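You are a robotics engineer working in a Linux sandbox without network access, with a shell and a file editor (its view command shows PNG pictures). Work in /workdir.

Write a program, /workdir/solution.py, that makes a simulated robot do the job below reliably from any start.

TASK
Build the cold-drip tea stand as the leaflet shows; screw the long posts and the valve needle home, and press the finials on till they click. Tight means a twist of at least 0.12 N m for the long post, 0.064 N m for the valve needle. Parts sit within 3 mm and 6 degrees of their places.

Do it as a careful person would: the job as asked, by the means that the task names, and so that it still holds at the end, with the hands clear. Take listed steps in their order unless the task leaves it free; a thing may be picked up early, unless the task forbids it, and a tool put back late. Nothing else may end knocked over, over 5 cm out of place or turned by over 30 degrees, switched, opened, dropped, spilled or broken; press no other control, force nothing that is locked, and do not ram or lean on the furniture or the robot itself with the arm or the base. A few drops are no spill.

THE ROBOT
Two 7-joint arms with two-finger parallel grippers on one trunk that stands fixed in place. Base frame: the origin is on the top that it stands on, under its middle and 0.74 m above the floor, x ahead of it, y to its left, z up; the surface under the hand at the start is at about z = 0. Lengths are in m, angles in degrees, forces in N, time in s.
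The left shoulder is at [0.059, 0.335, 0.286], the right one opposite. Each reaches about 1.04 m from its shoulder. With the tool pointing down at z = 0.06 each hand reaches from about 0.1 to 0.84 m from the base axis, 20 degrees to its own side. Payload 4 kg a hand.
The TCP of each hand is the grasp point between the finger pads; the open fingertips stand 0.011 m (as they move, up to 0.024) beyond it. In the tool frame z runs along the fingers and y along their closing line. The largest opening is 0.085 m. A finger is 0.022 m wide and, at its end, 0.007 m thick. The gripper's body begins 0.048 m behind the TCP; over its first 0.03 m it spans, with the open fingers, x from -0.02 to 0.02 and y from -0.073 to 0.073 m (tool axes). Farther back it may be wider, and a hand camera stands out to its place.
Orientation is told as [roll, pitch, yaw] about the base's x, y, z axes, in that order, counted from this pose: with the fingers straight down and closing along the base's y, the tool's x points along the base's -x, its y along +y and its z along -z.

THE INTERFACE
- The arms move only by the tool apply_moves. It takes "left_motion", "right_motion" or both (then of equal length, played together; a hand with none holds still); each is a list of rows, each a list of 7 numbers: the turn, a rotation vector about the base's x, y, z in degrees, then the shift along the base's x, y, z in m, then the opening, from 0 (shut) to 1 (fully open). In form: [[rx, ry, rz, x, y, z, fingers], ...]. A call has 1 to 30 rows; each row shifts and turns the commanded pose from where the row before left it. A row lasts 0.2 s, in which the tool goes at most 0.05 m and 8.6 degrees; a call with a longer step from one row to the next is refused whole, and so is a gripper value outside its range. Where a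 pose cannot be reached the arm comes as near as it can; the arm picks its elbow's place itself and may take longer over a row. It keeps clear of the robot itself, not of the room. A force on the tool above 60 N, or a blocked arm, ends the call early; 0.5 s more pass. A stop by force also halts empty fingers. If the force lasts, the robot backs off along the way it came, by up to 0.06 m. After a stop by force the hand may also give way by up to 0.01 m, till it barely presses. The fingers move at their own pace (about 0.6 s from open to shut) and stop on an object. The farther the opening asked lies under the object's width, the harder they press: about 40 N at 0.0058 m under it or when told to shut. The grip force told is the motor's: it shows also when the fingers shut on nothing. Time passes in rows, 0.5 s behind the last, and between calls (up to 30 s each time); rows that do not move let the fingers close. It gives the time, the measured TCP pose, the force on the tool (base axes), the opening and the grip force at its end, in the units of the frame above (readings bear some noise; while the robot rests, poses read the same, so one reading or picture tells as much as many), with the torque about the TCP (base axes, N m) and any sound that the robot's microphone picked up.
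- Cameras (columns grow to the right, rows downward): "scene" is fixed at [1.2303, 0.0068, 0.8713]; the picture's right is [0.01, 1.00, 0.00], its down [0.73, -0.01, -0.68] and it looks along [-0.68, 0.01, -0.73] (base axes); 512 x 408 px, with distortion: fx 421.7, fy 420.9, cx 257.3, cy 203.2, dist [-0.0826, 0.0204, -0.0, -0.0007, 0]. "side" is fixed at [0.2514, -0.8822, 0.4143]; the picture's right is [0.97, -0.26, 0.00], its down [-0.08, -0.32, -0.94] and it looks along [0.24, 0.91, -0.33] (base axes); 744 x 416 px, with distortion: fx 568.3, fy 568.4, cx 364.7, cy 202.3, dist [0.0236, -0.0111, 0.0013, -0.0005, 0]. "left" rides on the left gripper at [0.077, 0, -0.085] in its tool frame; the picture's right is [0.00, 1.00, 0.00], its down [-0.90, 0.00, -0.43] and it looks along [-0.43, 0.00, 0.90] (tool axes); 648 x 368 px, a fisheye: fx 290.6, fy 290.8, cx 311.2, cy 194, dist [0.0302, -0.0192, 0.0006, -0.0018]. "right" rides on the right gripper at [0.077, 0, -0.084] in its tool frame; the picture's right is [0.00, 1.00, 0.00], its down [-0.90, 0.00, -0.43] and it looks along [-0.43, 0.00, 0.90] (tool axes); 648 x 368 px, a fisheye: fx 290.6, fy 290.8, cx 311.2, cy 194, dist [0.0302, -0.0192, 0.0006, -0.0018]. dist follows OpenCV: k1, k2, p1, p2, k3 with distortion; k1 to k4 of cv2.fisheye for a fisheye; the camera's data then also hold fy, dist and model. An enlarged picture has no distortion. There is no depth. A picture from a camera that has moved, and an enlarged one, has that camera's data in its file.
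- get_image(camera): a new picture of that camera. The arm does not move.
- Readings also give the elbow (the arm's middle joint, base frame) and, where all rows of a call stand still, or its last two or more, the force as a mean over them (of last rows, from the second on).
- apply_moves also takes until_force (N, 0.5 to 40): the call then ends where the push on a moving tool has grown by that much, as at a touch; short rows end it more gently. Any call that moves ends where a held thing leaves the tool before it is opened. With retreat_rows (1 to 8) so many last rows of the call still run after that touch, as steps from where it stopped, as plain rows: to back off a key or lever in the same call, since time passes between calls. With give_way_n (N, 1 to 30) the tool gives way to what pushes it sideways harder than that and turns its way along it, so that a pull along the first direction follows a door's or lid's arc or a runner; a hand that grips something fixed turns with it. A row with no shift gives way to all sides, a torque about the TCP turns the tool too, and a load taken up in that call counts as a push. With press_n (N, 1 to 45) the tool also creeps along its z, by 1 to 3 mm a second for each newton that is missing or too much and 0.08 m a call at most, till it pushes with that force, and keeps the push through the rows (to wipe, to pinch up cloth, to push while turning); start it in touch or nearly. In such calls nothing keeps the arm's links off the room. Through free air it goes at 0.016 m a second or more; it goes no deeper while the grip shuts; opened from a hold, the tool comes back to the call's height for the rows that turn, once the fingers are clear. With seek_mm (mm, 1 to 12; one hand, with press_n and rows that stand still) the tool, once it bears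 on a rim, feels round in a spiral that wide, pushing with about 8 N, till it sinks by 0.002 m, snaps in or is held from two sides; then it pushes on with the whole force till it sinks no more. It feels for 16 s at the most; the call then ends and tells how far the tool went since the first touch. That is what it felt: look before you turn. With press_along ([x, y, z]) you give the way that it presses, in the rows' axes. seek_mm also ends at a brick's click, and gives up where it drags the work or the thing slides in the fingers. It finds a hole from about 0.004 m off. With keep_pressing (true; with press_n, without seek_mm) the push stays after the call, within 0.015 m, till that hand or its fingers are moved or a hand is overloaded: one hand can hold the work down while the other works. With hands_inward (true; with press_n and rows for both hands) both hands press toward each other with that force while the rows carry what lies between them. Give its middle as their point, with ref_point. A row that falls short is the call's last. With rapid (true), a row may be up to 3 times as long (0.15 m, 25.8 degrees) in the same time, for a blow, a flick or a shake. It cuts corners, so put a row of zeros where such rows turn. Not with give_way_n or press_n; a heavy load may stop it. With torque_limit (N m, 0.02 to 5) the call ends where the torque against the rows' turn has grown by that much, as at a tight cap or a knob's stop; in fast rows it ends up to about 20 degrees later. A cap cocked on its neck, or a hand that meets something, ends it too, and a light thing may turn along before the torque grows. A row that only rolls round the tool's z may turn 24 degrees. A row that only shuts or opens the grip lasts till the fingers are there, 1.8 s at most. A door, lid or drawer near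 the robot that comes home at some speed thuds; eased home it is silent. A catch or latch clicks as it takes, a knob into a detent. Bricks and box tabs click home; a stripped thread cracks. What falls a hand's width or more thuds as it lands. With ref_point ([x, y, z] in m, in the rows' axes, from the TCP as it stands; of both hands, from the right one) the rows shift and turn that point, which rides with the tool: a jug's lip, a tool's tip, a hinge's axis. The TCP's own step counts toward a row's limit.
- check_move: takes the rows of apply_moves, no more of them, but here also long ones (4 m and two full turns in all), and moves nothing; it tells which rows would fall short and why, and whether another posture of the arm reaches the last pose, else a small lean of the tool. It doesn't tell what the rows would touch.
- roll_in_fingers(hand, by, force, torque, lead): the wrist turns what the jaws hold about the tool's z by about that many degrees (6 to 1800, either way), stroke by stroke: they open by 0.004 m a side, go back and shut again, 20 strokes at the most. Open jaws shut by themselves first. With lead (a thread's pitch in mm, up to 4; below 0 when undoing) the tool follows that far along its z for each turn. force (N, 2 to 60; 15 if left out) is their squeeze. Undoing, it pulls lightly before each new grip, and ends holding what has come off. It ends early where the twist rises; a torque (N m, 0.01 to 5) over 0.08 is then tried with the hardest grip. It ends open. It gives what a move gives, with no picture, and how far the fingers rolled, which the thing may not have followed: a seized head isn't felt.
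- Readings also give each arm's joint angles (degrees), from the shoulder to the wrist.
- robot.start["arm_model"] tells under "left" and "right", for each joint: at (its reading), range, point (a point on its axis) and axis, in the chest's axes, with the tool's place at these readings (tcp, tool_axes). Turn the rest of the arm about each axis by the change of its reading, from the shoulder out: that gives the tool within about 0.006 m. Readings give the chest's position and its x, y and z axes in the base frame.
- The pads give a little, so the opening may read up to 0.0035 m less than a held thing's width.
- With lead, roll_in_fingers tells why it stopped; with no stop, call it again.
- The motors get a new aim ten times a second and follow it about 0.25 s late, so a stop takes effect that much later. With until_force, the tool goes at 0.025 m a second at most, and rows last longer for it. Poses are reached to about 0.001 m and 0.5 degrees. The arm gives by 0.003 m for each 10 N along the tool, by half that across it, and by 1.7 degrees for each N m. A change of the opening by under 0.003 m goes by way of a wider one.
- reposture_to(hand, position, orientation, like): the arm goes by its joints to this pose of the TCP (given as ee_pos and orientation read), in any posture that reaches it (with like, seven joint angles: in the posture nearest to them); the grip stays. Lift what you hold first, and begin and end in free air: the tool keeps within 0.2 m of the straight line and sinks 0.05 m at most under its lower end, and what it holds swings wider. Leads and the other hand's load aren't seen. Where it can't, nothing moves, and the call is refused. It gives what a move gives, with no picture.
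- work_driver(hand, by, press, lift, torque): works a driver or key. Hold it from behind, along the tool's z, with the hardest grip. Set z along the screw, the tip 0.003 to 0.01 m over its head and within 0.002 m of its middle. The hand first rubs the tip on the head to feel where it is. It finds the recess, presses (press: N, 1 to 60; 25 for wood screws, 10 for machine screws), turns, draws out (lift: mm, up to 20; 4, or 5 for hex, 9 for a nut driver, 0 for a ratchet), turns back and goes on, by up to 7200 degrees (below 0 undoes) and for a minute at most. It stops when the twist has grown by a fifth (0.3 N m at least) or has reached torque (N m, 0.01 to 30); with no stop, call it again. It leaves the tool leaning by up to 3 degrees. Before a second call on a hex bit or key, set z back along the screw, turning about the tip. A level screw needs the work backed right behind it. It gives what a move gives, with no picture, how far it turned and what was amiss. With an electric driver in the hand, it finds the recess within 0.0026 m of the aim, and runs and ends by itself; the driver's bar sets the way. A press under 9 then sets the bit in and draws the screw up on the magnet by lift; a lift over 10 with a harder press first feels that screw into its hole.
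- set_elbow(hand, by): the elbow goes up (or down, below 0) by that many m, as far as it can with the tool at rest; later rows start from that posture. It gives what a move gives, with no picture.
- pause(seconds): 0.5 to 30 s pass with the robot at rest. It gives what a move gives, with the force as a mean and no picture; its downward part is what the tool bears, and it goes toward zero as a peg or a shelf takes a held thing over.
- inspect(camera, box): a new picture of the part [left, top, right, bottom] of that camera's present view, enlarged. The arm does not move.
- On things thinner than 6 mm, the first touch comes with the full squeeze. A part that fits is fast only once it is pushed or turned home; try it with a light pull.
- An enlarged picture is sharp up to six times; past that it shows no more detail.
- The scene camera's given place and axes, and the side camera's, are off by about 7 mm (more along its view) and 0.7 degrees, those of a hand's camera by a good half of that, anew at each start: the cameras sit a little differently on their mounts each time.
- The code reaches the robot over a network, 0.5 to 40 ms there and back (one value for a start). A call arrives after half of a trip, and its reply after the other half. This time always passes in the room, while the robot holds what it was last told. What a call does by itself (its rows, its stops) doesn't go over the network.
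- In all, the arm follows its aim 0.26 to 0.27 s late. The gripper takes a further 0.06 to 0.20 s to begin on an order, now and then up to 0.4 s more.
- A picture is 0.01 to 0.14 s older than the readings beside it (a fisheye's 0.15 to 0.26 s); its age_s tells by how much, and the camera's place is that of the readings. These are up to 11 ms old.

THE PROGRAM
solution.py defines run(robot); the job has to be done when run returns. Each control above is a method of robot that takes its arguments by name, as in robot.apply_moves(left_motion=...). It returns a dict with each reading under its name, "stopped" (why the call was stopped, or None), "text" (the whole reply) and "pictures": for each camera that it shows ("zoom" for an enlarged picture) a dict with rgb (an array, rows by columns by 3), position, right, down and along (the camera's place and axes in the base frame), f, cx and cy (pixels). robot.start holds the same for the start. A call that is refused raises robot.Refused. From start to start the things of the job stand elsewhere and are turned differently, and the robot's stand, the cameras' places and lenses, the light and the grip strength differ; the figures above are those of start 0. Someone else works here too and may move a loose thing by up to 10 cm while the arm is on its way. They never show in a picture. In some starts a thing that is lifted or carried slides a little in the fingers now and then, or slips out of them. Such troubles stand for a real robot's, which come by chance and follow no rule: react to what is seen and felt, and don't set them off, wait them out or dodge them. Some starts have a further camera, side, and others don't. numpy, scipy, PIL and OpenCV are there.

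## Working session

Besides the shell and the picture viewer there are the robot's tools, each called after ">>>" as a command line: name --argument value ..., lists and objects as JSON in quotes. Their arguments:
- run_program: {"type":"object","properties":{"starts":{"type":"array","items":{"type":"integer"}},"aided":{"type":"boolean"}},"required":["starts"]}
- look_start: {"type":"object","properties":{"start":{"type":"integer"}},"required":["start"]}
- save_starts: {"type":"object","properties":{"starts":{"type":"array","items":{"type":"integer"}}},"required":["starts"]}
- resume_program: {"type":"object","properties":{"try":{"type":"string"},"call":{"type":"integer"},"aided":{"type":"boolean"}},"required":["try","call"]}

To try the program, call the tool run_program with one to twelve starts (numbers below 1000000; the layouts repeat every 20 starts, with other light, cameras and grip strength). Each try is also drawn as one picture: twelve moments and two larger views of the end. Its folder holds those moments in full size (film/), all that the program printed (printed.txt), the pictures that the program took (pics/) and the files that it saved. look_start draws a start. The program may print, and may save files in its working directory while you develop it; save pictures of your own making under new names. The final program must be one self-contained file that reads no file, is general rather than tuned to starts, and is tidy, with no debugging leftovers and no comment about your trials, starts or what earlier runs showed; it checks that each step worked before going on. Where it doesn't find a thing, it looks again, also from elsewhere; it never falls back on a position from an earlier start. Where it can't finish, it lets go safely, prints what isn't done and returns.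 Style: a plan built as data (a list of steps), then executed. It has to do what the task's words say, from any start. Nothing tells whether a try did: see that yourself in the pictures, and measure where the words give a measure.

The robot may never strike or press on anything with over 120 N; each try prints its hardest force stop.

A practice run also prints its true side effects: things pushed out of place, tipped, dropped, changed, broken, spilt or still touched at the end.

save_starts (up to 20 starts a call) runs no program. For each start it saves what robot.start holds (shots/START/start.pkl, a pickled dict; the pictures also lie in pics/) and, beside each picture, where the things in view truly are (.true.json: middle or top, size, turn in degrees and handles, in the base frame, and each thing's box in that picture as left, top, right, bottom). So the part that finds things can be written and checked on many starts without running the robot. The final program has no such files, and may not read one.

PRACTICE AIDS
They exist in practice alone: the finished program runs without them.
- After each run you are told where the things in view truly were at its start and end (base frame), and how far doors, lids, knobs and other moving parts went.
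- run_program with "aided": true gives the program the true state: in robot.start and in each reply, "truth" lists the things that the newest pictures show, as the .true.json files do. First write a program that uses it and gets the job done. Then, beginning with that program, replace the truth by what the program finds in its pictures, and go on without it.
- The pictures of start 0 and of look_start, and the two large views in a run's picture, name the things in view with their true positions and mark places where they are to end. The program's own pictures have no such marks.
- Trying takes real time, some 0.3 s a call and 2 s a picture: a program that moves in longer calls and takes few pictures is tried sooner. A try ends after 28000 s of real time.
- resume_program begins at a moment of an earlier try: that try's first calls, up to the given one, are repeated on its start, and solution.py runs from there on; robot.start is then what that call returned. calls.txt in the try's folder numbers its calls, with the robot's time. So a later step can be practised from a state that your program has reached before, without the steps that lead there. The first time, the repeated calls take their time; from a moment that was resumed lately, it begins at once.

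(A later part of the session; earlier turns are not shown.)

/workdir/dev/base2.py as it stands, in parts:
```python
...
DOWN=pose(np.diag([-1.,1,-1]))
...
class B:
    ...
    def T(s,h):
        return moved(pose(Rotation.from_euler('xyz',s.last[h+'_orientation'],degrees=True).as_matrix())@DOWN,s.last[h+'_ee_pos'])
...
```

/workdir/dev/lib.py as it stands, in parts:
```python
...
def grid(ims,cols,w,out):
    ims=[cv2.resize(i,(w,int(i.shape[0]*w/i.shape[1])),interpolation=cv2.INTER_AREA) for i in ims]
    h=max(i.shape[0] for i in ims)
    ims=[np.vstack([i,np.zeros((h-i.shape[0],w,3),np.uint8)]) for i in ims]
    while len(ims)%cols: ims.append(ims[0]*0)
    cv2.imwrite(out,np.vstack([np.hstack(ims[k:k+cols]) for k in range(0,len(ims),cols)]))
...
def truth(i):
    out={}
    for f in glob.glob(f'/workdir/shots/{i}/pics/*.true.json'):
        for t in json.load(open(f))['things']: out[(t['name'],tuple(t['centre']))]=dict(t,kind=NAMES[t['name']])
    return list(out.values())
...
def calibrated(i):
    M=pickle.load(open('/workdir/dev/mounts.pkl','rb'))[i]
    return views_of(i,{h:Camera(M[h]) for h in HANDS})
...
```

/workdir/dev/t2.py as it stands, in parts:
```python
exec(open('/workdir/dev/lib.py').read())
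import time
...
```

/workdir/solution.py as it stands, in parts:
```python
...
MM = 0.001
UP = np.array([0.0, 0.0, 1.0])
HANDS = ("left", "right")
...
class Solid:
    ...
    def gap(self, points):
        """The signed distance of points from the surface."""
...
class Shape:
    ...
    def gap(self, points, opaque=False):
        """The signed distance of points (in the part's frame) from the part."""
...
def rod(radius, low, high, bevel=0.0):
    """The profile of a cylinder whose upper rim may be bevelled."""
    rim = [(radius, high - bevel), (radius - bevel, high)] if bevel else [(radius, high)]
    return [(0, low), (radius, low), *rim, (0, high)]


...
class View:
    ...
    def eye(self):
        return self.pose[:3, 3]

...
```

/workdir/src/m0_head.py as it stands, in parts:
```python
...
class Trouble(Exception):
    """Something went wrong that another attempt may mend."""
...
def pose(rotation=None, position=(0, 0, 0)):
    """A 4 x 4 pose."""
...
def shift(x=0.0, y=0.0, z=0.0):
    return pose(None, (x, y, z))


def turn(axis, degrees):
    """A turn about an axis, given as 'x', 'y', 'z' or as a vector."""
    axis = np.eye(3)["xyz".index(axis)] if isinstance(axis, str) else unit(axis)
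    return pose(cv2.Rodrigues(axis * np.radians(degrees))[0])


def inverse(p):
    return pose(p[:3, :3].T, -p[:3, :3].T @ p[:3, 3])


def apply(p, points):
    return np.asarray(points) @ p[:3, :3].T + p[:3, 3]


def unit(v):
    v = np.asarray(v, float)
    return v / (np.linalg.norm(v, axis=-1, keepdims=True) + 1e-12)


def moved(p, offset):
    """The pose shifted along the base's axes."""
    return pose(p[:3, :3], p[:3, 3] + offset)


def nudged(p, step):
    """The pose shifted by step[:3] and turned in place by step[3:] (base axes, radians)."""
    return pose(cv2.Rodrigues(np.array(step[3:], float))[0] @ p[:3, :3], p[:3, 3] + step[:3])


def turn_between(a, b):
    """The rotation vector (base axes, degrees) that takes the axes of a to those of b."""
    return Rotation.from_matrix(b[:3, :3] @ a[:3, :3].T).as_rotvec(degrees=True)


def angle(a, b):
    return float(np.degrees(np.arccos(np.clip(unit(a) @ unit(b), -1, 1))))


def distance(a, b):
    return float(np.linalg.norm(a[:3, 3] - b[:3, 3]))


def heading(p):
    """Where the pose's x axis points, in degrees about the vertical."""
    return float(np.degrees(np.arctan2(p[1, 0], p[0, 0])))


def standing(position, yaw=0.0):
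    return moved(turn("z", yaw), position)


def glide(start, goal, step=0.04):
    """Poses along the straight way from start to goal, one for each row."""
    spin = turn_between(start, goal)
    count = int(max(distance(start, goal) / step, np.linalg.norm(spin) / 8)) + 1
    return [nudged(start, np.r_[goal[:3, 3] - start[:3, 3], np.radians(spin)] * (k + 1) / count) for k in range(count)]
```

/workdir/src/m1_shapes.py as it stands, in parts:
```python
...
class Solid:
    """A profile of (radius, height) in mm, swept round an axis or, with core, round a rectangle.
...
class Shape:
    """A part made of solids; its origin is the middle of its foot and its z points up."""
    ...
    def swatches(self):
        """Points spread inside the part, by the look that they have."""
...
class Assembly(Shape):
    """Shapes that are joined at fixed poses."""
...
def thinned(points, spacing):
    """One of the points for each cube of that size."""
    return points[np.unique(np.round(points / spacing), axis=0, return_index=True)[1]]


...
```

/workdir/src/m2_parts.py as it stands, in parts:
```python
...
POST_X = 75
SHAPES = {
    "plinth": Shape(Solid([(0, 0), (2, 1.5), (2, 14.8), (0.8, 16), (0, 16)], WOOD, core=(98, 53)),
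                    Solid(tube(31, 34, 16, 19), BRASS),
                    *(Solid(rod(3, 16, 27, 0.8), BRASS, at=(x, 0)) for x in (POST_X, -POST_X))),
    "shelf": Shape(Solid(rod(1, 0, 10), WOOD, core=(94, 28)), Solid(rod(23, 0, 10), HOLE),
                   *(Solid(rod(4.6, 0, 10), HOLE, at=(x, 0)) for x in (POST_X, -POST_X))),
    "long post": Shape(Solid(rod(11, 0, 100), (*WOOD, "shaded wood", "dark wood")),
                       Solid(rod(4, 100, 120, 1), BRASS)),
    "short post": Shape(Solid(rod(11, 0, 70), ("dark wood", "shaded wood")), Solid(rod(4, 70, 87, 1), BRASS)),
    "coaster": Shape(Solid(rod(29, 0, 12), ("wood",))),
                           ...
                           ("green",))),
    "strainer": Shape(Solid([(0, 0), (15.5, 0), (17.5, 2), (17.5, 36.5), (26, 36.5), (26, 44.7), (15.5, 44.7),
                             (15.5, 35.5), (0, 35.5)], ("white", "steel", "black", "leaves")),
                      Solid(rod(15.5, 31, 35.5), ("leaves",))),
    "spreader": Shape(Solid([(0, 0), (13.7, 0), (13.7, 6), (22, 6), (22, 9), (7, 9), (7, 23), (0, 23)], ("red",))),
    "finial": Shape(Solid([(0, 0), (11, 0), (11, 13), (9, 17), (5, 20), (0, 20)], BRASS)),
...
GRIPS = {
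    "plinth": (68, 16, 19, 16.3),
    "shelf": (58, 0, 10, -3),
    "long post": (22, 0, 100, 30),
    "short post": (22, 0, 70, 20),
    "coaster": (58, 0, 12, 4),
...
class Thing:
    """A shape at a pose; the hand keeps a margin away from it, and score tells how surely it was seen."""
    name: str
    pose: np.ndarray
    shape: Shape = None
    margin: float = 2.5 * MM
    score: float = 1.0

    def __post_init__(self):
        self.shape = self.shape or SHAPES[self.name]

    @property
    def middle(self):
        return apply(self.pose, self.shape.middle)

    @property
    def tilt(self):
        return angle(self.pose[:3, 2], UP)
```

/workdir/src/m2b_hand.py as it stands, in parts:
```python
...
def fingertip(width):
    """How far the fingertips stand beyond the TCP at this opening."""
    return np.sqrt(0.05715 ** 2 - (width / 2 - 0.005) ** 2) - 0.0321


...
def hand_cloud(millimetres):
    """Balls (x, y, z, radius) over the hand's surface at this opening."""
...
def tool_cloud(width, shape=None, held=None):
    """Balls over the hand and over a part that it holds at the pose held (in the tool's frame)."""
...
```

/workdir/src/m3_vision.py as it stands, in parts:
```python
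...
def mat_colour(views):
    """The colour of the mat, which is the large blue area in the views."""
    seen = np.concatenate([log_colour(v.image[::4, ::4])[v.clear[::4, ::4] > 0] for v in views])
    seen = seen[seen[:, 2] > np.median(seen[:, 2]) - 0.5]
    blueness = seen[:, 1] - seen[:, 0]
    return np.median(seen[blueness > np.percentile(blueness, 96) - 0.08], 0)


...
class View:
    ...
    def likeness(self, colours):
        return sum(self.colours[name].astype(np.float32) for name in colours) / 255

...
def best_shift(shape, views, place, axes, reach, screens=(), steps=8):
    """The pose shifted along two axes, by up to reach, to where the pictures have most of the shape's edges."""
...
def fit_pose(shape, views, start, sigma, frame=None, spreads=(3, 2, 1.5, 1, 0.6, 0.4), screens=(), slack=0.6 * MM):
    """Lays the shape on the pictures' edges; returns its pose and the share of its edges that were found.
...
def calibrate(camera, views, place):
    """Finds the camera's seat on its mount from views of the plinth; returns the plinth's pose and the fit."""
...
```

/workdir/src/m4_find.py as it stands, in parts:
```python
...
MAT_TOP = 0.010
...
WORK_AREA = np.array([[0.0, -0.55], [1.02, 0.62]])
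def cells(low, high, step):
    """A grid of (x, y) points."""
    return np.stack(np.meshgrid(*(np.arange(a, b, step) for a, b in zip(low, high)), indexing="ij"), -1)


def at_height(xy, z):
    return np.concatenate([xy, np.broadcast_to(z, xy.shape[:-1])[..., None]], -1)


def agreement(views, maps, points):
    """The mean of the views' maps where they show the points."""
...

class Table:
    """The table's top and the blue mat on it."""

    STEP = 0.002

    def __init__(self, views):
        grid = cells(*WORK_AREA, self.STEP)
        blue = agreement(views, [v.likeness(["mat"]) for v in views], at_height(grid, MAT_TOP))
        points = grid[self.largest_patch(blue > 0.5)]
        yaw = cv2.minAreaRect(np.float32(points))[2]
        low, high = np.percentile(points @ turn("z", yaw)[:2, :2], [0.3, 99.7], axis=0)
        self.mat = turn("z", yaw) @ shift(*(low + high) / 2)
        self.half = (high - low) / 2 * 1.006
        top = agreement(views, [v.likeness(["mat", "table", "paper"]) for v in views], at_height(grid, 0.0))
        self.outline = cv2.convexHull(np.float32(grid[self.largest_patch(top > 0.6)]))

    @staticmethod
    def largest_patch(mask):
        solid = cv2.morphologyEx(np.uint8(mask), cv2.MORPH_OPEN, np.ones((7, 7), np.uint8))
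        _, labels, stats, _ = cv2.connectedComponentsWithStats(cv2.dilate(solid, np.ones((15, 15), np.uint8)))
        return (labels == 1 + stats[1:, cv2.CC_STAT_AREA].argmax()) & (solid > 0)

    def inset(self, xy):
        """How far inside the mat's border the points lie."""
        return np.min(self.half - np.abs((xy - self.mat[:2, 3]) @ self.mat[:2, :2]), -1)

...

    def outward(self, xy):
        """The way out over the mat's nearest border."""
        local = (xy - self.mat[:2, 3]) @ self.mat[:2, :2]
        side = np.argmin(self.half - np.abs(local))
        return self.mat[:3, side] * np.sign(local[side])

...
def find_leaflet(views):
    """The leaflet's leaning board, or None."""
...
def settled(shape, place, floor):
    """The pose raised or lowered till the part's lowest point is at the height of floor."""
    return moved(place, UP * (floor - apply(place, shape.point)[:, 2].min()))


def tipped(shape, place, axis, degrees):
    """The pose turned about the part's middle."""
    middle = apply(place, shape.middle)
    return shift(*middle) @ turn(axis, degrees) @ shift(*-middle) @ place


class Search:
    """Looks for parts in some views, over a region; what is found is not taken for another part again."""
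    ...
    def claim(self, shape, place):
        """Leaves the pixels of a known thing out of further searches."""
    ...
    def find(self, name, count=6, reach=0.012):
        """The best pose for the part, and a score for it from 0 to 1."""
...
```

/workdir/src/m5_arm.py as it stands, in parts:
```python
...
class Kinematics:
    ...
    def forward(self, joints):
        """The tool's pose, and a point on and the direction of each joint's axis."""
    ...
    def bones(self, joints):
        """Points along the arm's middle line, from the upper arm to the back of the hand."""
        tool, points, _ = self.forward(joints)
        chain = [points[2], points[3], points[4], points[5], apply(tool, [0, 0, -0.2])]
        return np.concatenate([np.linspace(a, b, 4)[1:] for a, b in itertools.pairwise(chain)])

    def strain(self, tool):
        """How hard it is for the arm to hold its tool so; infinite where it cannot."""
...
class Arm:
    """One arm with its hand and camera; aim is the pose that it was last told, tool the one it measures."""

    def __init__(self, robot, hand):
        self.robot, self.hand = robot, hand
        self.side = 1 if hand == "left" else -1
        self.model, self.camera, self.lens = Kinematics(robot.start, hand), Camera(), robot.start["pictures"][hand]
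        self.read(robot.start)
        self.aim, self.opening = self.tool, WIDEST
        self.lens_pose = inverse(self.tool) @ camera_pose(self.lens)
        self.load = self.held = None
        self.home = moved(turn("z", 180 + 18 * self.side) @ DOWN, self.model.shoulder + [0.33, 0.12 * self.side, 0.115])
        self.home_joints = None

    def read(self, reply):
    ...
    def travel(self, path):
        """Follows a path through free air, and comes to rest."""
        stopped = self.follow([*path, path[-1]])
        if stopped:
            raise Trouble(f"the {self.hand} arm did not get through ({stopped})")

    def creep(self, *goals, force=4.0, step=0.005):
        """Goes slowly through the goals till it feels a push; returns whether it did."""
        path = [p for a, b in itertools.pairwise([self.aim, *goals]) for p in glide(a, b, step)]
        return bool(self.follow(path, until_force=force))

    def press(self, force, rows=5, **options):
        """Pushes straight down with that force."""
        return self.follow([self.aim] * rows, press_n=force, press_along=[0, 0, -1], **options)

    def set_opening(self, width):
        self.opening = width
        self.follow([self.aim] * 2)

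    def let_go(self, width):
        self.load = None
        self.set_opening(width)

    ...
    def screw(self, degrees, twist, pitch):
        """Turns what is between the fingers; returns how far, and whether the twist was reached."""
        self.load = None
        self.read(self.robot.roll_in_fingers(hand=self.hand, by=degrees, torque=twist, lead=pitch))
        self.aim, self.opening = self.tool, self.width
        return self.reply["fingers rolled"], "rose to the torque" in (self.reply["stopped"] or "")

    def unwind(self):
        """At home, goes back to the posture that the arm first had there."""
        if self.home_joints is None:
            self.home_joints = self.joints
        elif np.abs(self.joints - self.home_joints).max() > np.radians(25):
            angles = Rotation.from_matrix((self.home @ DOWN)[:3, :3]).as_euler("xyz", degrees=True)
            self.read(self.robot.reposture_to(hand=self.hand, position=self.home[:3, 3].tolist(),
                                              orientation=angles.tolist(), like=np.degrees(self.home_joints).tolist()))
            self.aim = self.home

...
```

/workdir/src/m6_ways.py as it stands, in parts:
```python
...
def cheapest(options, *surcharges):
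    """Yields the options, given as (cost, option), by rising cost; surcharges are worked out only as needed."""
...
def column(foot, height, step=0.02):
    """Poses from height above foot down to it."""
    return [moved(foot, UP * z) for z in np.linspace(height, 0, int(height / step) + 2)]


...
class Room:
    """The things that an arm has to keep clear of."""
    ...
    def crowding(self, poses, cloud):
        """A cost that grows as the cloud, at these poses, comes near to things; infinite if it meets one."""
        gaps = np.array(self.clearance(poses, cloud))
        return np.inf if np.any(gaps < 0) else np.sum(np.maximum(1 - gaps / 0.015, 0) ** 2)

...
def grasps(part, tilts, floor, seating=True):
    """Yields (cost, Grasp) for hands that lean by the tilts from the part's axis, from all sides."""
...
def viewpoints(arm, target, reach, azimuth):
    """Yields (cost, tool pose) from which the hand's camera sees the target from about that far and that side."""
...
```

```bash
cd /workdir; python3 - <<'E'
s=open('src/m5_arm.py').read()
s=s.replace('''        self.home = moved(turn("z", 180 + 18 * self.side) @ DOWN, self.model.shoulder + [0.33, 0.12 * self.side, 0.115])
        self.home_joints = None
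''','''        self.home = self.model.forward(self.HOME_JOINTS)[0]
''').replace('''the one it measures."""

''','''the one it measures."""

    HOME_JOINTS = np.radians([-17, 16, 0, 72, 0, 92, 0])

''').replace('''        """At home, goes back to the posture that the arm first had there."""
        if self.home_joints is None:
            self.home_joints = self.joints
        elif np.abs(self.joints - self.home_joints).max() > np.radians(25):
''','''        """At home, brings the elbow and the wrist back to the middle of their ranges."""
        if np.abs(self.joints - self.HOME_JOINTS).max() > np.radians(20):
''').replace("like=np.degrees(self.home_joints)","like=np.degrees(self.HOME_JOINTS)")
open('src/m5_arm.py','w').write(s)
s=open('src/m4_find.py').read()
s=s.replace('''        self.outline = cv2.convexHull(np.float32(grid[self.largest_patch(top > 0.6)]))
''','''        self.outline = cv2.convexHull(np.float32(grid[self.largest_patch(top > 0.6)]))
        self.bare = np.max([agreement([v], [v.likeness(["mat"])], at_height(grid, MAT_TOP)) for v in views], 0) > 0.4
        self.bare &= blue > 0.2
        slab = Shape(Solid(rod(1, -20, MAT_TOP / MM), ("mat",), core=self.half / MM))
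        self.things = [Thing("table", np.eye(4), margin=0.0), Thing("mat", self.mat, slab, margin=0.0)]
''').replace('''    def outward(self, xy):''','''    def is_bare(self, xy):
        """Which of the points are on the mat and were seen with nothing on them."""
        cell = np.clip(np.round((xy - WORK_AREA[0]) / self.STEP).astype(int), 0, np.array(self.bare.shape) - 1)
        return self.bare[cell[..., 0], cell[..., 1]]

    def outward(self, xy):''')
open('src/m4_find.py','w').write(s)
E
cat > src/m7_cell.py <<'E'
# ---------------------------------------------------------------- the work place

SURE = 0.38
SEARCH_ORDER = ("plinth", "shelf", "dripper", "spreader", "needle", "coaster", "long post", "beaker", "lid",
                "short post", "strainer", "tank", "finial")


class Bench:
    """What is known of the work place, and how the arms get about in it and look at it."""

    def __init__(self, robot):
        self.arms = [Arm(robot, hand) for hand in HANDS]
        self.table = self.leaflet = None
        self.loose, self.built = [], []
        self.fixtures = [Thing("mast", np.eye(4)),
                         *(Thing("pillar", shift(*arm.model.shoulder[:2])) for arm in self.arms)]

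    def things(self):
        """All that stands on the table."""
        carried = [arm.load for arm in self.arms]
        return [t for t in (self.leaflet, *self.loose, *self.built, *self.fixtures) if t and t not in carried]

    def room(self, arm, without=None, others_home=True):
        """What the arm has to keep clear of."""
        things = [t for t in self.things() if t is not without] + (self.table.things if self.table else [])
        for other in self.arms:
            if other is not arm:
                joints = other.HOME_JOINTS if others_home else other.joints
                hand = apply(other.model.forward(joints)[0], thinned(hand_cloud(85)[:, :3], 0.07))
                things += [Thing("joint", shift(*p), margin=0.01) for p in (*other.model.bones(joints), *hand)]
        return Room(things)

    def move(self, arm, goal, then=()):
        """Takes the arm to goal by a free way, if there is one from which it can go on through the poses then."""
        route = self.room(arm, others_home=False).route(arm.model, arm.joints, arm.aim, goal, arm.cloud(), then,
                                                        arm.can_follow)
        if route:
            arm.travel(route[0])
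        return bool(route)

    def park(self, arm):
        """Takes the arm home, where it is clear of the work."""
        if distance(arm.aim, arm.home) > MM and not self.move(arm, arm.home):
            arm.creep(moved(arm.aim, UP * 0.05))
            if not self.move(arm, arm.home):
                raise Trouble(f"the {arm.hand} arm finds no way home")
        arm.unwind()

    def make_way_for(self, arm):
        for other in self.arms:
            if other is not arm:
                self.park(other)

    def view(self, arm, target, radius, reach, azimuth):
        """A picture of the target from about that far and that side, or None if the arm cannot get there."""
        self.make_way_for(arm)
        room, cloud = self.room(arm), arm.cloud() + [0, 0, 0, 0.015]
        options = cheapest(viewpoints(arm, target, reach, azimuth), lambda tool: room.crowding([tool], cloud))
        for _, tool in itertools.islice(options, 12):
            if self.move(arm, tool):
                return arm.look(target, radius)
        return None

    def overview(self, round_):
        """Pictures of the whole work area, taken from other places in each round."""
        views = []
        for arm in self.arms:
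            if arm.opening < WIDEST:
                arm.set_opening(WIDEST)
            azimuth, y = ((180, 0.18), (20, 0.12), (100, 0.26))[round_ % 3]
            views += [self.view(arm, np.array([x, y * arm.side, 0]), 1.0, 0.445, azimuth * arm.side)
                      for x in (0.2, 0.46, 0.72)]
        return [view for view in views if view]

    def get_bearings(self):
        """Finds the mat, the leaflet and the plinth, calibrates both hands' cameras on it, and finds the parts."""
        for arm in self.arms:
            arm.travel(glide(arm.aim, moved(arm.aim, UP * max(0.37 - arm.aim[2, 3], 0))))
        views = []
        for round_ in range(3):
            views += self.overview(round_)
            for arm in self.arms:
                arm.camera.mat_colour = mat_colour([view for view in views if view.camera is arm.camera])
            self.table, self.leaflet = Table(views), find_leaflet(views)
            place, score = self.search(views, *WORK_AREA, step=0.006).find("plinth", reach=0.02)
            if self.leaflet and score > 0.15 and all(self.calibrate_on(arm, place) for arm in self.arms):
                break
        else:
            raise Trouble("the plinth or the leaflet is not to be seen")
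        self.table, self.leaflet = Table(views), find_leaflet(views) or self.leaflet
        self.take_stock([step.part for step in PLAN], views)
        for thing in self.loose:
            if thing.name == "needle" and thing.tilt < 15:
                self.fixtures.append(Thing("holder", standing(thing.pose[:3, 3])))

    def calibrate_on(self, arm, plinth):
        """Learns how the arm's camera sits on its mount, from views of the plinth."""
        first = heading(arm.home @ DOWN)
        views = [self.view(arm, plinth[:3, 3], 0.14, reach, first + spin)
                 for reach, spin in ((0.4, -90), (0.29, 0), (0.31, 90))]
        views = [view for view in views if view]
        for view in views[:1]:
            plinth = best_shift(SHAPES["plinth"], [view], plinth, np.eye(3), 0.02)
        return len(views) > 1 and calibrate(arm.camera, views, plinth)[1] > 0.45

    def search(self, views, low, high, step=0.004, known=()):
        """A search of that region, which leaves out the leaflet, the stand and the known things."""
        search = Search(views, self.table, low, high, step, [(t.shape, t.pose) for t in self.built])
        for thing in (self.leaflet, *self.built, *known):
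            if thing:
                search.claim(thing.shape, thing.pose)
        return search

    def take_stock(self, names, views=()):
        """Finds all loose parts anew, looking from more and more places till the first of the names is seen."""
        views = list(views) or self.overview(0)
        for round_ in range(1, 4):
            search, found = self.search(views, *WORK_AREA), []
            for name in sorted(names, key=SEARCH_ORDER.index):
                place, score = search.find(name)
                if score > 0.5 * SURE:
                    found.append(Thing(name, place, score=score))
                    search.claim(SHAPES[name], place)
            self.loose = found
            sure = [thing.name for thing in found if thing.score > SURE]
            if len(sure) == len(names) or (round_ > 1 and names[0] in sure) or round_ == 3:
                return
            views += self.overview(round_)

    def screens(self, thing):
        """The things that may hide some of this one."""
        return [(t.shape, t.pose) for t in self.things()
                if t is not thing and t.name in GRIPS and np.linalg.norm(t.middle - thing.middle) < 0.2]

    def study(self, arm, part):
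        """Looks at a part closely from three sides to tell how it lies; returns whether it is there."""
        first = heading(arm.aim @ DOWN)
        views = [self.view(arm, part.middle, part.shape.reach + 0.04, 0.2, first + spin) for spin in (0, 70, 140)]
        others = [thing for thing in self.loose if thing is not part and thing.score > SURE]
        search = self.search([v for v in views if v], part.middle[:2] - 0.04, part.middle[:2] + 0.04, 0.002, others)
        place, part.score = search.find(part.name, count=12, reach=0.008)
        if part.score > SURE:
            part.pose, part.studied = place, True
        return part.score > SURE

    def confirm(self, arm, part):
        """Measures a part's place from just above it; returns whether it is there."""
        view, screens = arm.look(part.middle, part.shape.reach + 0.02), self.screens(part)
        give = 0 if part.tilt < 1 else 3
        place = best_shift(part.shape, [view], part.pose, np.eye(3), 0.008, screens)
        place, quality = fit_pose(part.shape, [view], place, [2, 2, 0.3, give, give, 2], screens=screens,
                                  spreads=(2, 1.5, 1, 0.6, 0.4))
        part.score = quality * np.sqrt(colour_fit(part.shape, [view], place))
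        if part.score > SURE:
            part.pose = place
        return part.score > SURE

    def free_spots(self, part, lie, suits=lambda place: True):
        """Some places on the bare mat where the part could be set down with the axes lie: (cost, pose)."""
        lie = settled(part.shape, lie @ shift(*-part.shape.middle), MAT_TOP)
        room = Room([thing for thing in self.things() if thing is not part])
        body = apply(lie, part.shape.hull)
        cloud = np.c_[body, np.full(len(body), 0.008 if part.name == "plinth" else 0.018)]
        rim = cv2.convexHull(np.float32(body[:, :2]))
        under = cells(body.min(0)[:2] - 0.004, body.max(0)[:2] + 0.004, 0.003).reshape(-1, 2)
        under = at_height(under[[cv2.pointPolygonTest(rim, tuple(p), True) > -0.004 for p in under]], MAT_TOP + MM)

        def blocked(place):
            points = apply(place, under)
            own = part.shape.gap(apply(inverse(part.pose), points)) < 0.012
            return np.inf if not np.all(self.table.is_bare(points[:, :2]) | own) or not suits(place @ lie) else 0

        spots = cells(*WORK_AREA, 0.015).reshape(-1, 2)
        spots = spots[self.table.inset(spots) > 0.02]
        yaws = (0,) if lie[2, 2] > 0.9 and part.name not in ("plinth", "shelf") else range(0, 180, 15)
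        options = [(8 * np.linalg.norm(spot - [0.42, 0.0]), standing([*spot, 0], yaw)) for spot in spots for yaw in yaws]
        found = []
        for cost, place in cheapest(options, blocked, lambda place: 2 * room.crowding([place], cloud)):
            if all(distance(place, other) > 0.04 or angle(place[:3, 0], other[:3, 0]) > 25 for _, other in found):
                found.append((cost, place))
                if len(found) == 6:
                    break
        return [(cost, place @ lie) for cost, place in found]


E
cat > src/m8_build.py <<'E'
# ---------------------------------------------------------------- building

@dataclass(frozen=True)
class Step:
    """One part and how it is fitted; lengths are in mm, from the middle of the plinth's foot."""
    part: str
    x: float = 0  # where its foot ends: along the plinth
    z: float = 0  # and above it
    rise: float = 20  # how far above that it is clear of the stand
    depth: float = 0  # how far it slides on or in
    thread: float = 0  # how far it is then screwed in, at 1 mm a turn
    twist: float = 0  # the twist (N m) at which it is tight
    click: bool = False

    @property
    def seat(self):
        return shift(self.x * MM, 0, self.z * MM)


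SIDES = (POST_X, -POST_X)
PLAN = [
    Step("plinth"),
    *(Step("long post", x, 16, rise=25, depth=7, thread=4, twist=0.2) for x in SIDES),
    Step("coaster", 0, 16, rise=20, depth=3),
    Step("beaker", 0, 28, rise=18),
    Step("shelf", 0, 116, rise=34, depth=20),
    Step("dripper", 0, 102, rise=46, depth=24),
    Step("strainer", 0, 115.5, rise=50, depth=36),
    Step("spreader", 0, 154, rise=22, depth=6),
    *(Step("short post", x, 126, rise=25, depth=10) for x in SIDES),
    Step("shelf", 0, 196, rise=32, depth=17),
    *(Step("finial", x, 206, rise=22, depth=7, click=True) for x in SIDES),
    Step("tank", 0, 197, rise=42, depth=9),
    Step("needle", 0, 208, rise=78, depth=8, thread=4, twist=0.1),
    Step("lid", 0, 266, rise=46, depth=6),
]

UPRIGHT_TILTS = (0, 10, -10, 20, -20, 30, -30)
STEEP_TILTS = (40, -40, 50, -50)
LYING_TILTS = (50, -50, 70, -70, 90, -90, 110, -110, 135, -135)
ATTEMPTS = 5


def hover(tool, rise):
    """The pose above a seat, and aside from it so that the camera sees past the held part."""
    return moved(tool, UP * rise - ASIDE * unit(tool[:3, 0] * [1, 1, 0]))


def upright(place, position):
    """The pose at that position, turned the least so that its z is vertical."""
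    lean = unit(np.cross(place[:3, 2], UP)) * np.radians(angle(place[:3, 2], UP))
    return nudged(place, np.r_[position - place[:3, 3], lean])


def spun(targets, name):
    """The targets, (cost, pose), in all turns about the vertical that make no difference to the part."""
    return [(cost, tipped(SHAPES[name], place, "z", spin)) for cost, place in targets
            for spin in range(0, 360, 15 if place[2, 2] > 0.9 and name != "shelf" and name != "plinth" else 180)]


class Builder(Bench):
    """Fetches the parts and fits them."""

    def __init__(self, robot):
        super().__init__(robot)
        self.done = []

    def wanted(self):
        return [step.part for step in PLAN[len(self.done):]]

    def placings(self, arm, room, part, held, targets, rise):
        """Yields (cost, tool pose) with which the arm could put the part on one of the targets."""
        width = GRIPS[part.name][0] * MM
        hands = np.concatenate([tool_cloud(width), tool_cloud(width + 0.01)])
        loaded = tool_cloud(width, part.shape, held) + [0, 0, 0, 3 * MM]
        tools = [(cost, place @ inverse(held)) for cost, place in targets]
        options = [(cost + arm.model.strain(tool) + arm.model.strain(hover(tool, rise)), tool) for cost, tool in tools]
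        return cheapest(options, lambda tool: room.crowding([tool, moved(tool, UP * rise / 2)], hands),
                        lambda tool: room.crowding([moved(tool, UP * rise), hover(tool, rise)], loaded))

    def way_to_place(self, arm, room, joints, start, part, held, targets, rise, accept=None):
        """The way on which the arm can carry the part from start to above a target, and the tool's pose there."""
        cloud = tool_cloud(GRIPS[part.name][0] * MM, part.shape, held)
        best = itertools.islice(self.placings(arm, room, part, held, targets, rise), 16)
        for _, tool in sorted(best, key=lambda b: b[0] + np.linalg.norm(turn_between(start, b[1])) / 200)[:8]:
            route = room.route(arm.model, joints, start, hover(tool, rise), cloud, column(tool, rise), accept)
            if route:
                return route[0], tool
        return None

    def choose_grasp(self, parts, tilts, targets, rise, seating=True):
        """The best (arm, part, grasp) for taking one of the parts to one of the targets, or None."""
        rooms = {(arm, part): self.room(arm, without=part) for arm in self.arms for part in parts}
        options, placing_costs = [], {}
        for part in parts:
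            for cost, grasp in grasps(part, tilts, self.floor_under(part), seating):
                options += [(cost + arm.model.strain(grasp.tool) + arm.model.strain(moved(grasp.tool, UP * STANDOFF))
                             + np.linalg.norm(turn_between(arm.aim, grasp.tool)) / 300, (arm, part, grasp))
                            for arm in self.arms]

        def picking(option):
            arm, part, grasp = option
            cloud, poses = tool_cloud(grasp.opening), column(grasp.tool, STANDOFF)
            if min(part.shape.gap(apply(inverse(part.pose) @ p, cloud[:, :3])).min() for p in poses) < 0:
                return np.inf
            return rooms[arm, part].crowding(poses, cloud)

        def placing(option):
            arm, part, grasp = option
            key = (arm, grasp.tilt, *np.round(grasp.held[:3, 3] / 0.002))
            if key not in placing_costs:
                best = self.placings(arm, rooms[arm, part], part, grasp.held, targets, rise)
                placing_costs[key] = next(best, (np.inf,))[0]
            return placing_costs[key]

        for _, (arm, part, grasp) in itertools.islice(cheapest(options, placing, picking), 24):
            above, down = moved(grasp.tool, UP * STANDOFF), column(grasp.tool, STANDOFF)
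            route = self.room(arm).route(arm.model, arm.joints, arm.aim, above, tool_cloud(grasp.opening),
                                         down + down[::-1])
            if route and self.way_to_place(arm, rooms[arm, part], route[1], above, part, grasp.held, targets, rise):
                return arm, part, grasp
        return None

    def floor_under(self, part):
        """The height of the mat or the table where the fingers come down beside the part."""
        return MAT_TOP * (self.table.inset(part.middle[:2]) > -part.shape.radius - 0.02)

    def pick(self, arm, part, grasp):
        """Takes the part and lifts it; returns False where a closer look calls for another grasp."""
        self.make_way_for(arm)
        arm.opening = grasp.opening
        if not self.move(arm, moved(grasp.tool, UP * STANDOFF), column(grasp.tool, STANDOFF)):
            raise Trouble("there is no way to it")
        before = part.pose
        if not self.confirm(arm, part):
            if not self.study(arm, part):
                raise Trouble("it is not where it was")
            return False
        tool = part.pose @ inverse(before) @ grasp.tool
        if self.room(arm, without=part).crowding(column(tool, STANDOFF), tool_cloud(grasp.opening)) == np.inf:
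            return False
        arm.aim = arm.tool
        if arm.creep(moved(tool, UP * 0.04), tool) and arm.tool[2, 3] > tool[2, 3] + 2.5 * MM:
            self.feel_obstacle(arm)
            arm.travel(glide(arm.aim, moved(tool, UP * STANDOFF), 0.01))
            raise Trouble("the fingers met something on the way down")
        arm.set_opening(0.0)
        if abs(arm.width - GRIPS[part.name][0] * MM + MM) > 4 * MM:
            arm.set_opening(grasp.opening)
            arm.travel(glide(arm.aim, moved(tool, UP * STANDOFF), 0.01))
            part.score = 0.0
            raise Trouble("the fingers did not close on it")
        arm.load, arm.held = part, inverse(arm.tool) @ part.pose @ inverse(before) @ grasp.place
        arm.held[1, 3] = -(arm.held[:3, :3] @ UP)[1] * np.mean(GRIPS[part.name][1:3]) * MM
        self.leave_fixture(part)
        arm.travel(glide(arm.aim, moved(tool, UP * 0.015), 0.004) + column(tool, STANDOFF)[-2::-1])
        return True

    def feel_obstacle(self, arm):
        """Notes something unseen under the fingertips."""
        for side in (-1, 1):
            tip = apply(arm.tool, [0, side * (arm.width / 2 + 4 * MM), fingertip(arm.width)])
            self.fixtures.append(Thing("peg", shift(*tip) @ shift(z=-0.012), margin=0.0))

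    def leave_fixture(self, part):
        """Notes the rails or the peg that a part was lifted from."""
        if part.name == "shelf" and part.pose[2, 3] > 1.5 * MAT_TOP:
            self.fixtures.append(Thing("rails", moved(part.pose, -UP * 0.01), part.shape, margin=0.0))
        elif part.name == "long post" and part.tilt < 10:
            self.fixtures.append(Thing("peg", part.pose))

    def carry(self, arm, targets, rise):
        """Carries the load to hover near one of the targets; returns the tool's pose for setting it there."""
        way = self.way_to_place(arm, self.room(arm), arm.joints, arm.aim, arm.load, arm.held, targets, rise,
                                arm.can_follow)
        if not way:
            raise Trouble("there is no way to its place")
        arm.travel(way[0])
        return way[1]

    def measure_load(self, arm, view):
        """Measures how the load sits in the fingers."""
        part = arm.load
        frame = pose(arm.tool[:3, :3], apply(arm.tool @ arm.held, UP * np.mean(GRIPS[part.name][1:3]) * MM))
        place, quality = fit_pose(part.shape, [view], arm.tool @ arm.held, [1.5, 1, 2, 1, 3, 0.7], frame)
        if quality < 0.35:
            raise Trouble("it is not seen in the fingers")
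        arm.held = inverse(arm.tool) @ place
        return place

    def set_down(self, arm, targets):
        """Sets the load down on one of the targets on the mat."""
        part, rise = arm.load, 0.04
        target = self.carry(arm, targets, rise) @ arm.held
        place = self.measure_load(arm, arm.look(apply(arm.tool @ arm.held, part.shape.middle), part.shape.reach + 0.02))
        tool = target @ inverse(arm.held)
        weight = max(-arm.force[2], 0)
        arm.creep(moved(tool, UP * rise), moved(tool, UP * 0.008))
        arm.creep(moved(tool, -UP * 0.008), force=weight + 3, step=0.002)
        part.pose, part.studied = settled(part.shape, moved(target, (arm.tool - tool)[:3, 3]), MAT_TOP), False
        self.release(arm, STANDOFF)

    def release(self, arm, rise):
        arm.let_go(min(arm.width + 0.012, WIDEST))
        arm.travel(glide(arm.aim, moved(arm.aim, UP * rise), 0.01))

    def candidates(self, name):
        """The loose parts of that kind, once it is known how they lie."""
        for _ in range(2):
            parts = [t for t in self.loose if t.name == name and t.score > 0.5 * SURE]
            plain = [t for t in parts if t.score > SURE and (t.studied or t.tilt < 6 and name != "finial")]
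            if plain:
                return plain
            for part in parts:
                if self.study(min(self.arms, key=lambda a: np.linalg.norm(a.model.shoulder - part.middle)), part):
                    return [part]
            self.take_stock(self.wanted())
        raise Trouble("it is not to be seen")

    def fetch(self, step):
        """Takes the step's part in a hand that can fit it, setting it down another way first where need be."""
        seats, rise = self.seats(step), step.rise * MM + step.thread * MM
        tilts = UPRIGHT_TILTS + STEEP_TILTS * (step.part == "needle")
        for _ in range(8):
            parts = self.candidates(step.part)
            choice = ((step.thread and self.choose_grasp(parts, (0,), seats, rise))
                      or self.choose_grasp(parts, tilts, seats, rise))
            if not choice:
                self.reposition(parts[0])
            elif self.pick(*choice):
                return choice[0]
        raise Trouble("no grasp suits it")

    def reposition(self, part, suits=lambda place: True):
        """Sets the part down in the middle of the mat: upright if it can be, else on its side."""
        for lie, tilts in ((np.eye(4), UPRIGHT_TILTS + STEEP_TILTS), (turn("y", 90), LYING_TILTS),
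                           (turn("y", -90), LYING_TILTS)):
            spots = spun(self.free_spots(part, lie, suits), part.name)
            choice = self.choose_grasp([part], tilts, spots, 0.04, seating=lie[2, 2] > 0.9)
            if choice:
                if self.pick(*choice):
                    self.set_down(choice[0], spots)
                return
        for arm in self.arms:
            self.park(arm)
        raise Trouble("no hand can take it")

    def seats(self, step):
        return spun([(0.0, moved(self.built[0].pose @ step.seat, UP * step.thread * MM))], step.part)

    def within_reach(self, plinth):
        """Whether a hand can stand upright over each screw of a stand on this plinth."""
        tools = [plinth @ step.seat @ shift(z=SHAPES[step.part].height + 0.015) @ DOWN for step in PLAN if step.thread]
        return all(min(arm.model.strain(tool) for arm in self.arms) < 1.1 for tool in tools)

    def lay_plinth(self):
        for _ in range(4):
            plinth = self.candidates("plinth")[0]
            if self.within_reach(plinth.pose):
                self.loose.remove(plinth)
                self.built.append(Thing("plinth", plinth.pose, margin=0.0))
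                return
            self.reposition(plinth, self.within_reach)
        raise Trouble("it is out of reach")

    def measure_stand(self, view, screens):
        """Lays all that is built on the picture; returns the share of its edges that were found."""
        stand = Assembly([(t.shape, step.seat) for t, step in zip(self.built, self.done)])
        place = best_shift(stand, [view], self.built[0].pose, np.eye(3), 0.006, screens, steps=6)
        place, quality = fit_pose(stand, [view], place, [3, 3, 0.3, 0, 0, 3], screens=screens)
        if quality > 0.35:
            for thing, step in zip(self.built, self.done):
                thing.pose = standing([*place[:2, 3], MAT_TOP], heading(place)) @ step.seat
        return quality

    def measure_seat(self, view, step, screens):
        """Where the step's part has to go, measured on the parts that it goes on."""
        if self.measure_stand(view, screens) < 0.35:
            self.built[0].score = 0.0
            raise Trouble("the stand is not where it was")
        seat = self.built[0].pose @ step.seat
        body = apply(seat, SHAPES[step.part].point)
        hosts = [t for t in self.built if t.shape.gap(apply(inverse(t.pose), body)).min() < 1.5 * MM]
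        if not hosts or self.built[0] in hosts:
            return seat
        host = Assembly([(t.shape, inverse(seat) @ t.pose) for t in hosts])
        screens = screens + [(t.shape, t.pose) for t in self.built if t not in hosts]
        place, quality = fit_pose(host, [view], seat, [1, 1, 0.2, 0, 0, 0.2], seat, (1.5, 1, 0.6, 0.4), screens)
        return place if quality > 0.35 else seat

    def insert(self, arm, step):
        """Puts the load on its seat, or on the start of its thread, and keeps hold of it."""
        part, rise = arm.load, step.rise * MM
        target = self.carry(arm, self.seats(step), rise) @ arm.held
        view = arm.look(target[:3, 3] + UP * (rise + part.shape.height) / 2, 0.11)
        place = self.measure_load(arm, view)
        seat = moved(self.measure_seat(view, step, [(part.shape, place)]), UP * step.thread * MM)
        if step.part == "shelf":
            target = seat @ turn("z", 180 * (seat[:3, 0] @ place[:3, 0] < 0))
        else:
            target = upright(place, seat[:3, 3])
        tool = target @ inverse(arm.held)
        arm.creep(moved(tool, UP * rise))
        arm.aim = arm.tool
        arm.creep(moved(tool, UP * (step.depth + 5) * MM))
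        arm.creep(moved(tool, -UP * 0.004), step=0.002)

        def seated():
            return arm.tool[2, 3] - tool[2, 3] < max(2 * MM, 0.3 * min(step.depth, 10) * MM)

        if not seated():
            arm.press(8)
        if not seated():
            arm.press(10, seek_mm=4)
        if not seated():
            arm.travel(glide(arm.aim, moved(tool, UP * rise), 0.005))
            raise Trouble("it does not go in")
        return target

    def screw_home(self, arm, step):
        """Turns the part till it is tight."""
        turned = 0
        for _ in range(8):
            degrees, tight = arm.screw(1800, step.twist, 1.0)
            turned += degrees
            if tight:
                return
            if abs(arm.joints[6]) > np.radians(120):
                back = np.sign(arm.joints[6]) * (arm.model.forward(arm.joints)[2][6] @ arm.tool[:3, 2])
                arm.travel(glide(arm.aim, arm.aim @ turn("z", -90 * back)))
        raise Trouble("it does not get tight")

    def check_fit(self, arm, step, part):
        """Looks whether the part sits in its place."""
        view = arm.look(part.middle, 0.11)
        seat = self.measure_seat(view, step, [(part.shape, part.pose)])
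        screens = [(t.shape, t.pose) for t in self.built]
        place, quality = fit_pose(part.shape, [view], upright(part.pose, seat[:3, 3]), [2, 2, 1, 3, 3, 1], screens=screens)
        return quality > 0.35 and distance(place, seat) < 3 * MM and angle(place[:3, 2], UP) < 6

    def fit(self, step):
        arm = next((arm for arm in self.arms if arm.load), None) or self.fetch(step)
        part = arm.load
        part.pose = self.insert(arm, step)
        if step.thread:
            self.screw_home(arm, step)
            part.pose = moved(part.pose, -UP * step.thread * MM)
        if step.click:
            arm.press(25)
        self.release(arm, max(step.rise * MM, 0.04) + 0.02)
        self.move(arm, hover(arm.aim, 0))
        if not self.check_fit(arm, step, part):
            raise Trouble("it does not sit right")
        self.loose.remove(part)
        self.built.append(Thing(step.part, self.built[0].pose @ step.seat, margin=0.0))

    def carry_out(self, step):
        """Does one step, trying again where something goes wrong; returns whether it is done."""
        for _ in range(ATTEMPTS):
            try:
                if not self.table:
                    self.get_bearings()
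                self.lay_plinth() if step.part == "plinth" else self.fit(step)
                self.done.append(step)
                return True
            except Trouble as trouble:
                print(f"{step.part}: {trouble}")
        return False

    def finish(self):
        """Sets down what is still held and takes both hands clear."""
        for arm in sorted(self.arms, key=lambda arm: not arm.load):
            try:
                if arm.load:
                    self.set_down(arm, spun(self.free_spots(arm.load, np.eye(4)), arm.load.name))
                self.park(arm)
            except Trouble as trouble:
                print(trouble)


def run(robot):
    builder = Builder(robot)
    for number, step in enumerate(PLAN):
        if not builder.carry_out(step):
            print("Not done:", ", ".join(step.part for step in PLAN[number:]))
            break
    else:
        print("The stand is built.")
    builder.finish()
E
python3 - <<'E'
s=open('/workdir/src/m2_parts.py').read()
s=s.replace("    score: float = 1.0\n","    score: float = 1.0\n    studied: bool = False\n")
open('/workdir/src/m2_parts.py','w').write(s)
s=open('/workdir/src/m4_find.py').read()
s=s.replace('''class Table:''','''def colour_fit(shape, views, place):
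    """How far the views show the shape's colours where it would be."""
    return np.concatenate([agreement(views, [view.likeness(look) for view in views], apply(place, points))
                           for look, points in shape.swatches.items()]).mean()


class Table:''')
open('/workdir/src/m4_find.py','w').write(s)
E
cat > dev/mkscene.py <<'E'
# stores the perceived scenes of all layouts for the offline planner test
exec(open('/workdir/dev/lib.py').read())
out={}
for i in range(20):
    cams,V=calibrated(i); V=V[:6]; T=Table(V); L=find_leaflet(V)
    S=Search(V,T,*WORK_AREA); S.claim(L.shape,L.pose); N=S.find('needle')[0]
    odd={}
    for t in truth(i):
        if t['tilt']>3: print(i,{k:t[k] for k in t if k not in('box','kind')})
    out[i]=dict(table={k:v for k,v in T.__dict__.items() if k!='things'},leaflet=L.pose,needle=N)
pickle.dump(out,open('dev/scenes.pkl','wb'))
E
OMP_NUM_THREADS=1 python3 dev/mkscene.py
```

```text
1 {'name': 'short post', 'centre': [0.379, 0.172, 0.03], 'size': [0.022, 0.022, 0.087], 'yaw': -136.0, 'tilt': 61, 'foot_top_z': [-0.001, 0.061]}
1 {'name': 'brass finial', 'centre': [0.272, -0.334, 0.011], 'size': [0.022, 0.022, 0.02], 'yaw': 137.0, 'tilt': 94, 'foot_top_z': [-0.003, 0.025]}
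2 {'name': 'tank lid', 'centre': [0.699, -0.054, 0.017], 'size': [0.056, 0.056, 0.016], 'yaw': -121.0, 'tilt': 27, 'foot_top_z': [-0.005, 0.04]}
3 {'name': 'green dripper', 'centre': [0.815, 0.281, 0.029], 'size': [0.054, 0.054, 0.05], 'yaw': -152.0, 'tilt': 15, 'foot_top_z': [-0.003, 0.062]}
4 {'name': 'short post', 'centre': [0.149, -0.207, 0.011], 'size': [0.022, 0.022, 0.087], 'yaw': -45.0, 'tilt': 90, 'foot_top_z': [-0.002, 0.024]}
4 {'name': 'tank lid', 'centre': [0.689, -0.064, 0.016], 'size': [0.056, 0.056, 0.016], 'yaw': 74.0, 'tilt': 22, 'foot_top_z': [-0.006, 0.038]}
5 {'name': 'leaf strainer', 'centre': [0.612, 0.436, 0.022], 'size': [0.052, 0.052, 0.045], 'yaw': -125.0, 'tilt': 76, 'foot_top_z': [-0.019, 0.062]}
6 {'name': 'short post', 'centre': [0.247, -0.311, 0.011], 'size': [0.022, 0.022, 0.087], 'yaw': -46.0, 'tilt': 90, 'foot_top_z': [-0.004, 0.026]}
6 {'name': 'short post', 'centre': [0.105, -0.072, 0.011], 'size': [0.022, 0.022, 0.087], 'yaw': -136.0, 'tilt': 90, 'foot_top_z': [-0.004, 0.026]}
6 {'name': 'water tank', 'centre': [0.892, 0.266, 0.027], 'size': [0.056, 0.056, 0.075], 'yaw': 131.0, 'tilt': 90, 'foot_top_z': [-0.005, 0.06]}
6 {'name': 'tank lid', 'centre': [0.737, -0.011, 0.017], 'size': [0.056, 0.056, 0.016], 'yaw': -34.0, 'tilt': 27, 'foot_top_z': [-0.004, 0.039]}
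7 {'name': 'cork coaster', 'centre': [0.585, -0.161, 0.016], 'size': [0.058, 0.058, 0.012], 'yaw': 134.0, 'tilt': 21, 'foot_top_z': [-0.001, 0.032]}
7 {'name': 'tank lid', 'centre': [0.831, 0.258, 0.014], 'size': [0.056, 0.056, 0.016], 'yaw': -161.0, 'tilt': 14, 'foot_top_z': [-0.004, 0.031]}
8 {'name': 'brass finial', 'centre': [0.321, -0.276, 0.014], 'size': [0.022, 0.022, 0.02], 'yaw': 71.0, 'tilt': 30, 'foot_top_z': [-0.002, 0.03]}
9 {'name': 'cork coaster', 'centre': [0.775, 0.03, 0.016], 'size': [0.058, 0.058, 0.012], 'yaw': 35.0, 'tilt': 21, 'foot_top_z': [-0.002, 0.034]}
9 {'name': 'short post', 'centre': [0.244, -0.292, 0.011], 'size': [0.022, 0.022, 0.087], 'yaw': 134.0, 'tilt': 90, 'foot_top_z': [-0.002, 0.023]}
10 {'name': 'short post', 'centre': [0.129, -0.197, 0.011], 'size': [0.022, 0.022, 0.087], 'yaw': -42.0, 'tilt': 90, 'foot_top_z': [-0.001, 0.023]}
11 {'name': 'white beaker', 'centre': [0.736, -0.029, 0.038], 'size': [0.054, 0.054, 0.064], 'yaw': -148.0, 'tilt': 18, 'foot_top_z': [-0.002, 0.079]}
11 {'name': 'red spreader', 'centre': [0.815, 0.057, 0.017], 'size': [0.044, 0.044, 0.023], 'yaw': 73.0, 'tilt': 34, 'foot_top_z': [-0.01, 0.043]}
11 {'name': 'brass finial', 'centre': [0.125, -0.079, 0.01], 'size': [0.022, 0.022, 0.02], 'yaw': 132.0, 'tilt': 158, 'foot_top_z': [-0.004, 0.025]}
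13 {'name': 'red spreader', 'centre': [0.574, 0.334, 0.016], 'size': [0.044, 0.044, 0.023], 'yaw': 135.0, 'tilt': 25, 'foot_top_z': [-0.004, 0.036]}
15 {'name': 'cork coaster', 'centre': [0.682, -0.016, 0.014], 'size': [0.058, 0.058, 0.012], 'yaw': 172.0, 'tilt': 18, 'foot_top_z': [-0.001, 0.03]}
15 {'name': 'brass finial', 'centre': [0.416, -0.372, 0.01], 'size': [0.022, 0.022, 0.02], 'yaw': 77.0, 'tilt': 180, 'foot_top_z': [0.0, 0.02]}
18 {'name': 'short post', 'centre': [0.208, 0.003, 0.011], 'size': [0.022, 0.022, 0.087], 'yaw': 47.0, 'tilt': 90, 'foot_top_z': [-0.004, 0.026]}
19 {'name': 'short post', 'centre': [0.122, -0.062, 0.011], 'size': [0.022, 0.022, 0.087], 'yaw': 45.0, 'tilt': 90, 'foot_top_z': [-0.002, 0.024]}
19 {'name': 'leaf strainer', 'centre': [0.748, 0.388, 0.022], 'size': [0.052, 0.052, 0.045], 'yaw': -81.0, 'tilt': 76, 'foot_top_z': [-0.013, 0.057]}
19 {'name': 'brass finial', 'centre': [0.17, -0.215, 0.01], 'size': [0.022, 0.022, 0.02], 'yaw': -150.0, 'tilt': 158, 'foot_top_z': [-0.004, 0.025]}
```

```bash
cd /workdir; wc -l src/*.py; ls -la dev/scenes.pkl dev/leaflets.pkl; python3 - <<'E'
exec(open('/workdir/dev/lib.py').read())
for t in truth(0): print({k:t[k] for k in t if k not in('box','kind')})
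E
```

```text
   94 src/m0_head.py
  190 src/m1_shapes.py
   74 src/m2_parts.py
   54 src/m2b_hand.py
  242 src/m3_vision.py
  261 src/m4_find.py
  184 src/m5_arm.py
  154 src/m6_ways.py
  185 src/m7_cell.py
  389 src/m8_build.py
 1827 total
-rw-r--r-- 1 agent agent    3486 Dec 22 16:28 dev/leaflets.pkl
-rw-r--r-- 1 agent agent 5982915 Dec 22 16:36 dev/scenes.pkl
{'name': 'stand plinth', 'centre': [0.484, 0.053, 0.024], 'size': [0.2, 0.11, 0.027], 'yaw': 45.0, 'tilt': 0, 'foot_top_z': [0.01, 0.037]}
{'name': 'cork coaster', 'centre': [0.803, 0.095, 0.016], 'size': [0.058, 0.058, 0.012], 'yaw': 104.0, 'tilt': 0, 'foot_top_z': [0.01, 0.022]}
{'name': 'white beaker', 'centre': [0.549, -0.103, 0.042], 'size': [0.054, 0.054, 0.064], 'yaw': 164.0, 'tilt': 0, 'foot_top_z': [0.01, 0.074]}
{'name': 'stand shelf', 'centre': [0.371, -0.18, 0.025], 'size': [0.19, 0.058, 0.01], 'yaw': 45.0, 'tilt': 0, 'foot_top_z': [0.02, 0.03]}
{'name': 'short post', 'centre': [0.173, -0.102, 0.054], 'size': [0.022, 0.022, 0.087], 'yaw': 109.0, 'tilt': 0, 'foot_top_z': [0.01, 0.097]}
{'name': 'stand shelf', 'centre': [0.433, -0.243, 0.025], 'size': [0.19, 0.058, 0.01], 'yaw': 45.0, 'tilt': 0, 'foot_top_z': [0.02, 0.03]}
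{'name': 'short post', 'centre': [0.419, 0.131, 0.054], 'size': [0.022, 0.022, 0.087], 'yaw': 158.0, 'tilt': 0, 'foot_top_z': [0.01, 0.097]}
{'name': 'green dripper', 'centre': [0.555, 0.209, 0.035], 'size': [0.054, 0.054, 0.05], 'yaw': 45.0, 'tilt': 0, 'foot_top_z': [0.01, 0.06]}
{'name': 'leaf strainer', 'centre': [0.795, 0.308, 0.023], 'size': [0.052, 0.052, 0.045], 'yaw': 106.0, 'tilt': 0, 'foot_top_z': [0.0, 0.045]}
{'name': 'red spreader', 'centre': [0.673, 0.055, 0.022], 'size': [0.044, 0.044, 0.023], 'yaw': -132.0, 'tilt': 0, 'foot_top_z': [0.01, 0.033]}
{'name': 'water tank', 'centre': [0.658, 0.209, 0.048], 'size': [0.056, 0.056, 0.075], 'yaw': -144.0, 'tilt': 0, 'foot_top_z': [0.01, 0.085]}
{'name': 'tank lid', 'centre': [0.724, 0.386, 0.008], 'size': [0.056, 0.056, 0.016], 'yaw': 56.0, 'tilt': 0, 'foot_top_z': [0.0, 0.017]}
{'name': 'long post', 'centre': [0.202, -0.131, 0.07], 'size': [0.022, 0.022, 0.12], 'yaw': 45.0, 'tilt': 0, 'foot_top_z': [0.01, 0.13]}
{'name': 'brass finial', 'centre': [0.132, -0.158, 0.01], 'size': [0.022, 0.022, 0.02], 'yaw': 173.0, 'tilt': 0, 'foot_top_z': [0.0, 0.02]}
{'name': 'long post', 'centre': [0.251, -0.081, 0.07], 'size': [0.022, 0.022, 0.12], 'yaw': 45.0, 'tilt': 0, 'foot_top_z': [0.01, 0.13]}
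{'name': 'brass finial', 'centre': [0.256, -0.181, 0.02], 'size': [0.022, 0.022, 0.02], 'yaw': -144.0, 'tilt': 0, 'foot_top_z': [0.01, 0.03]}
```

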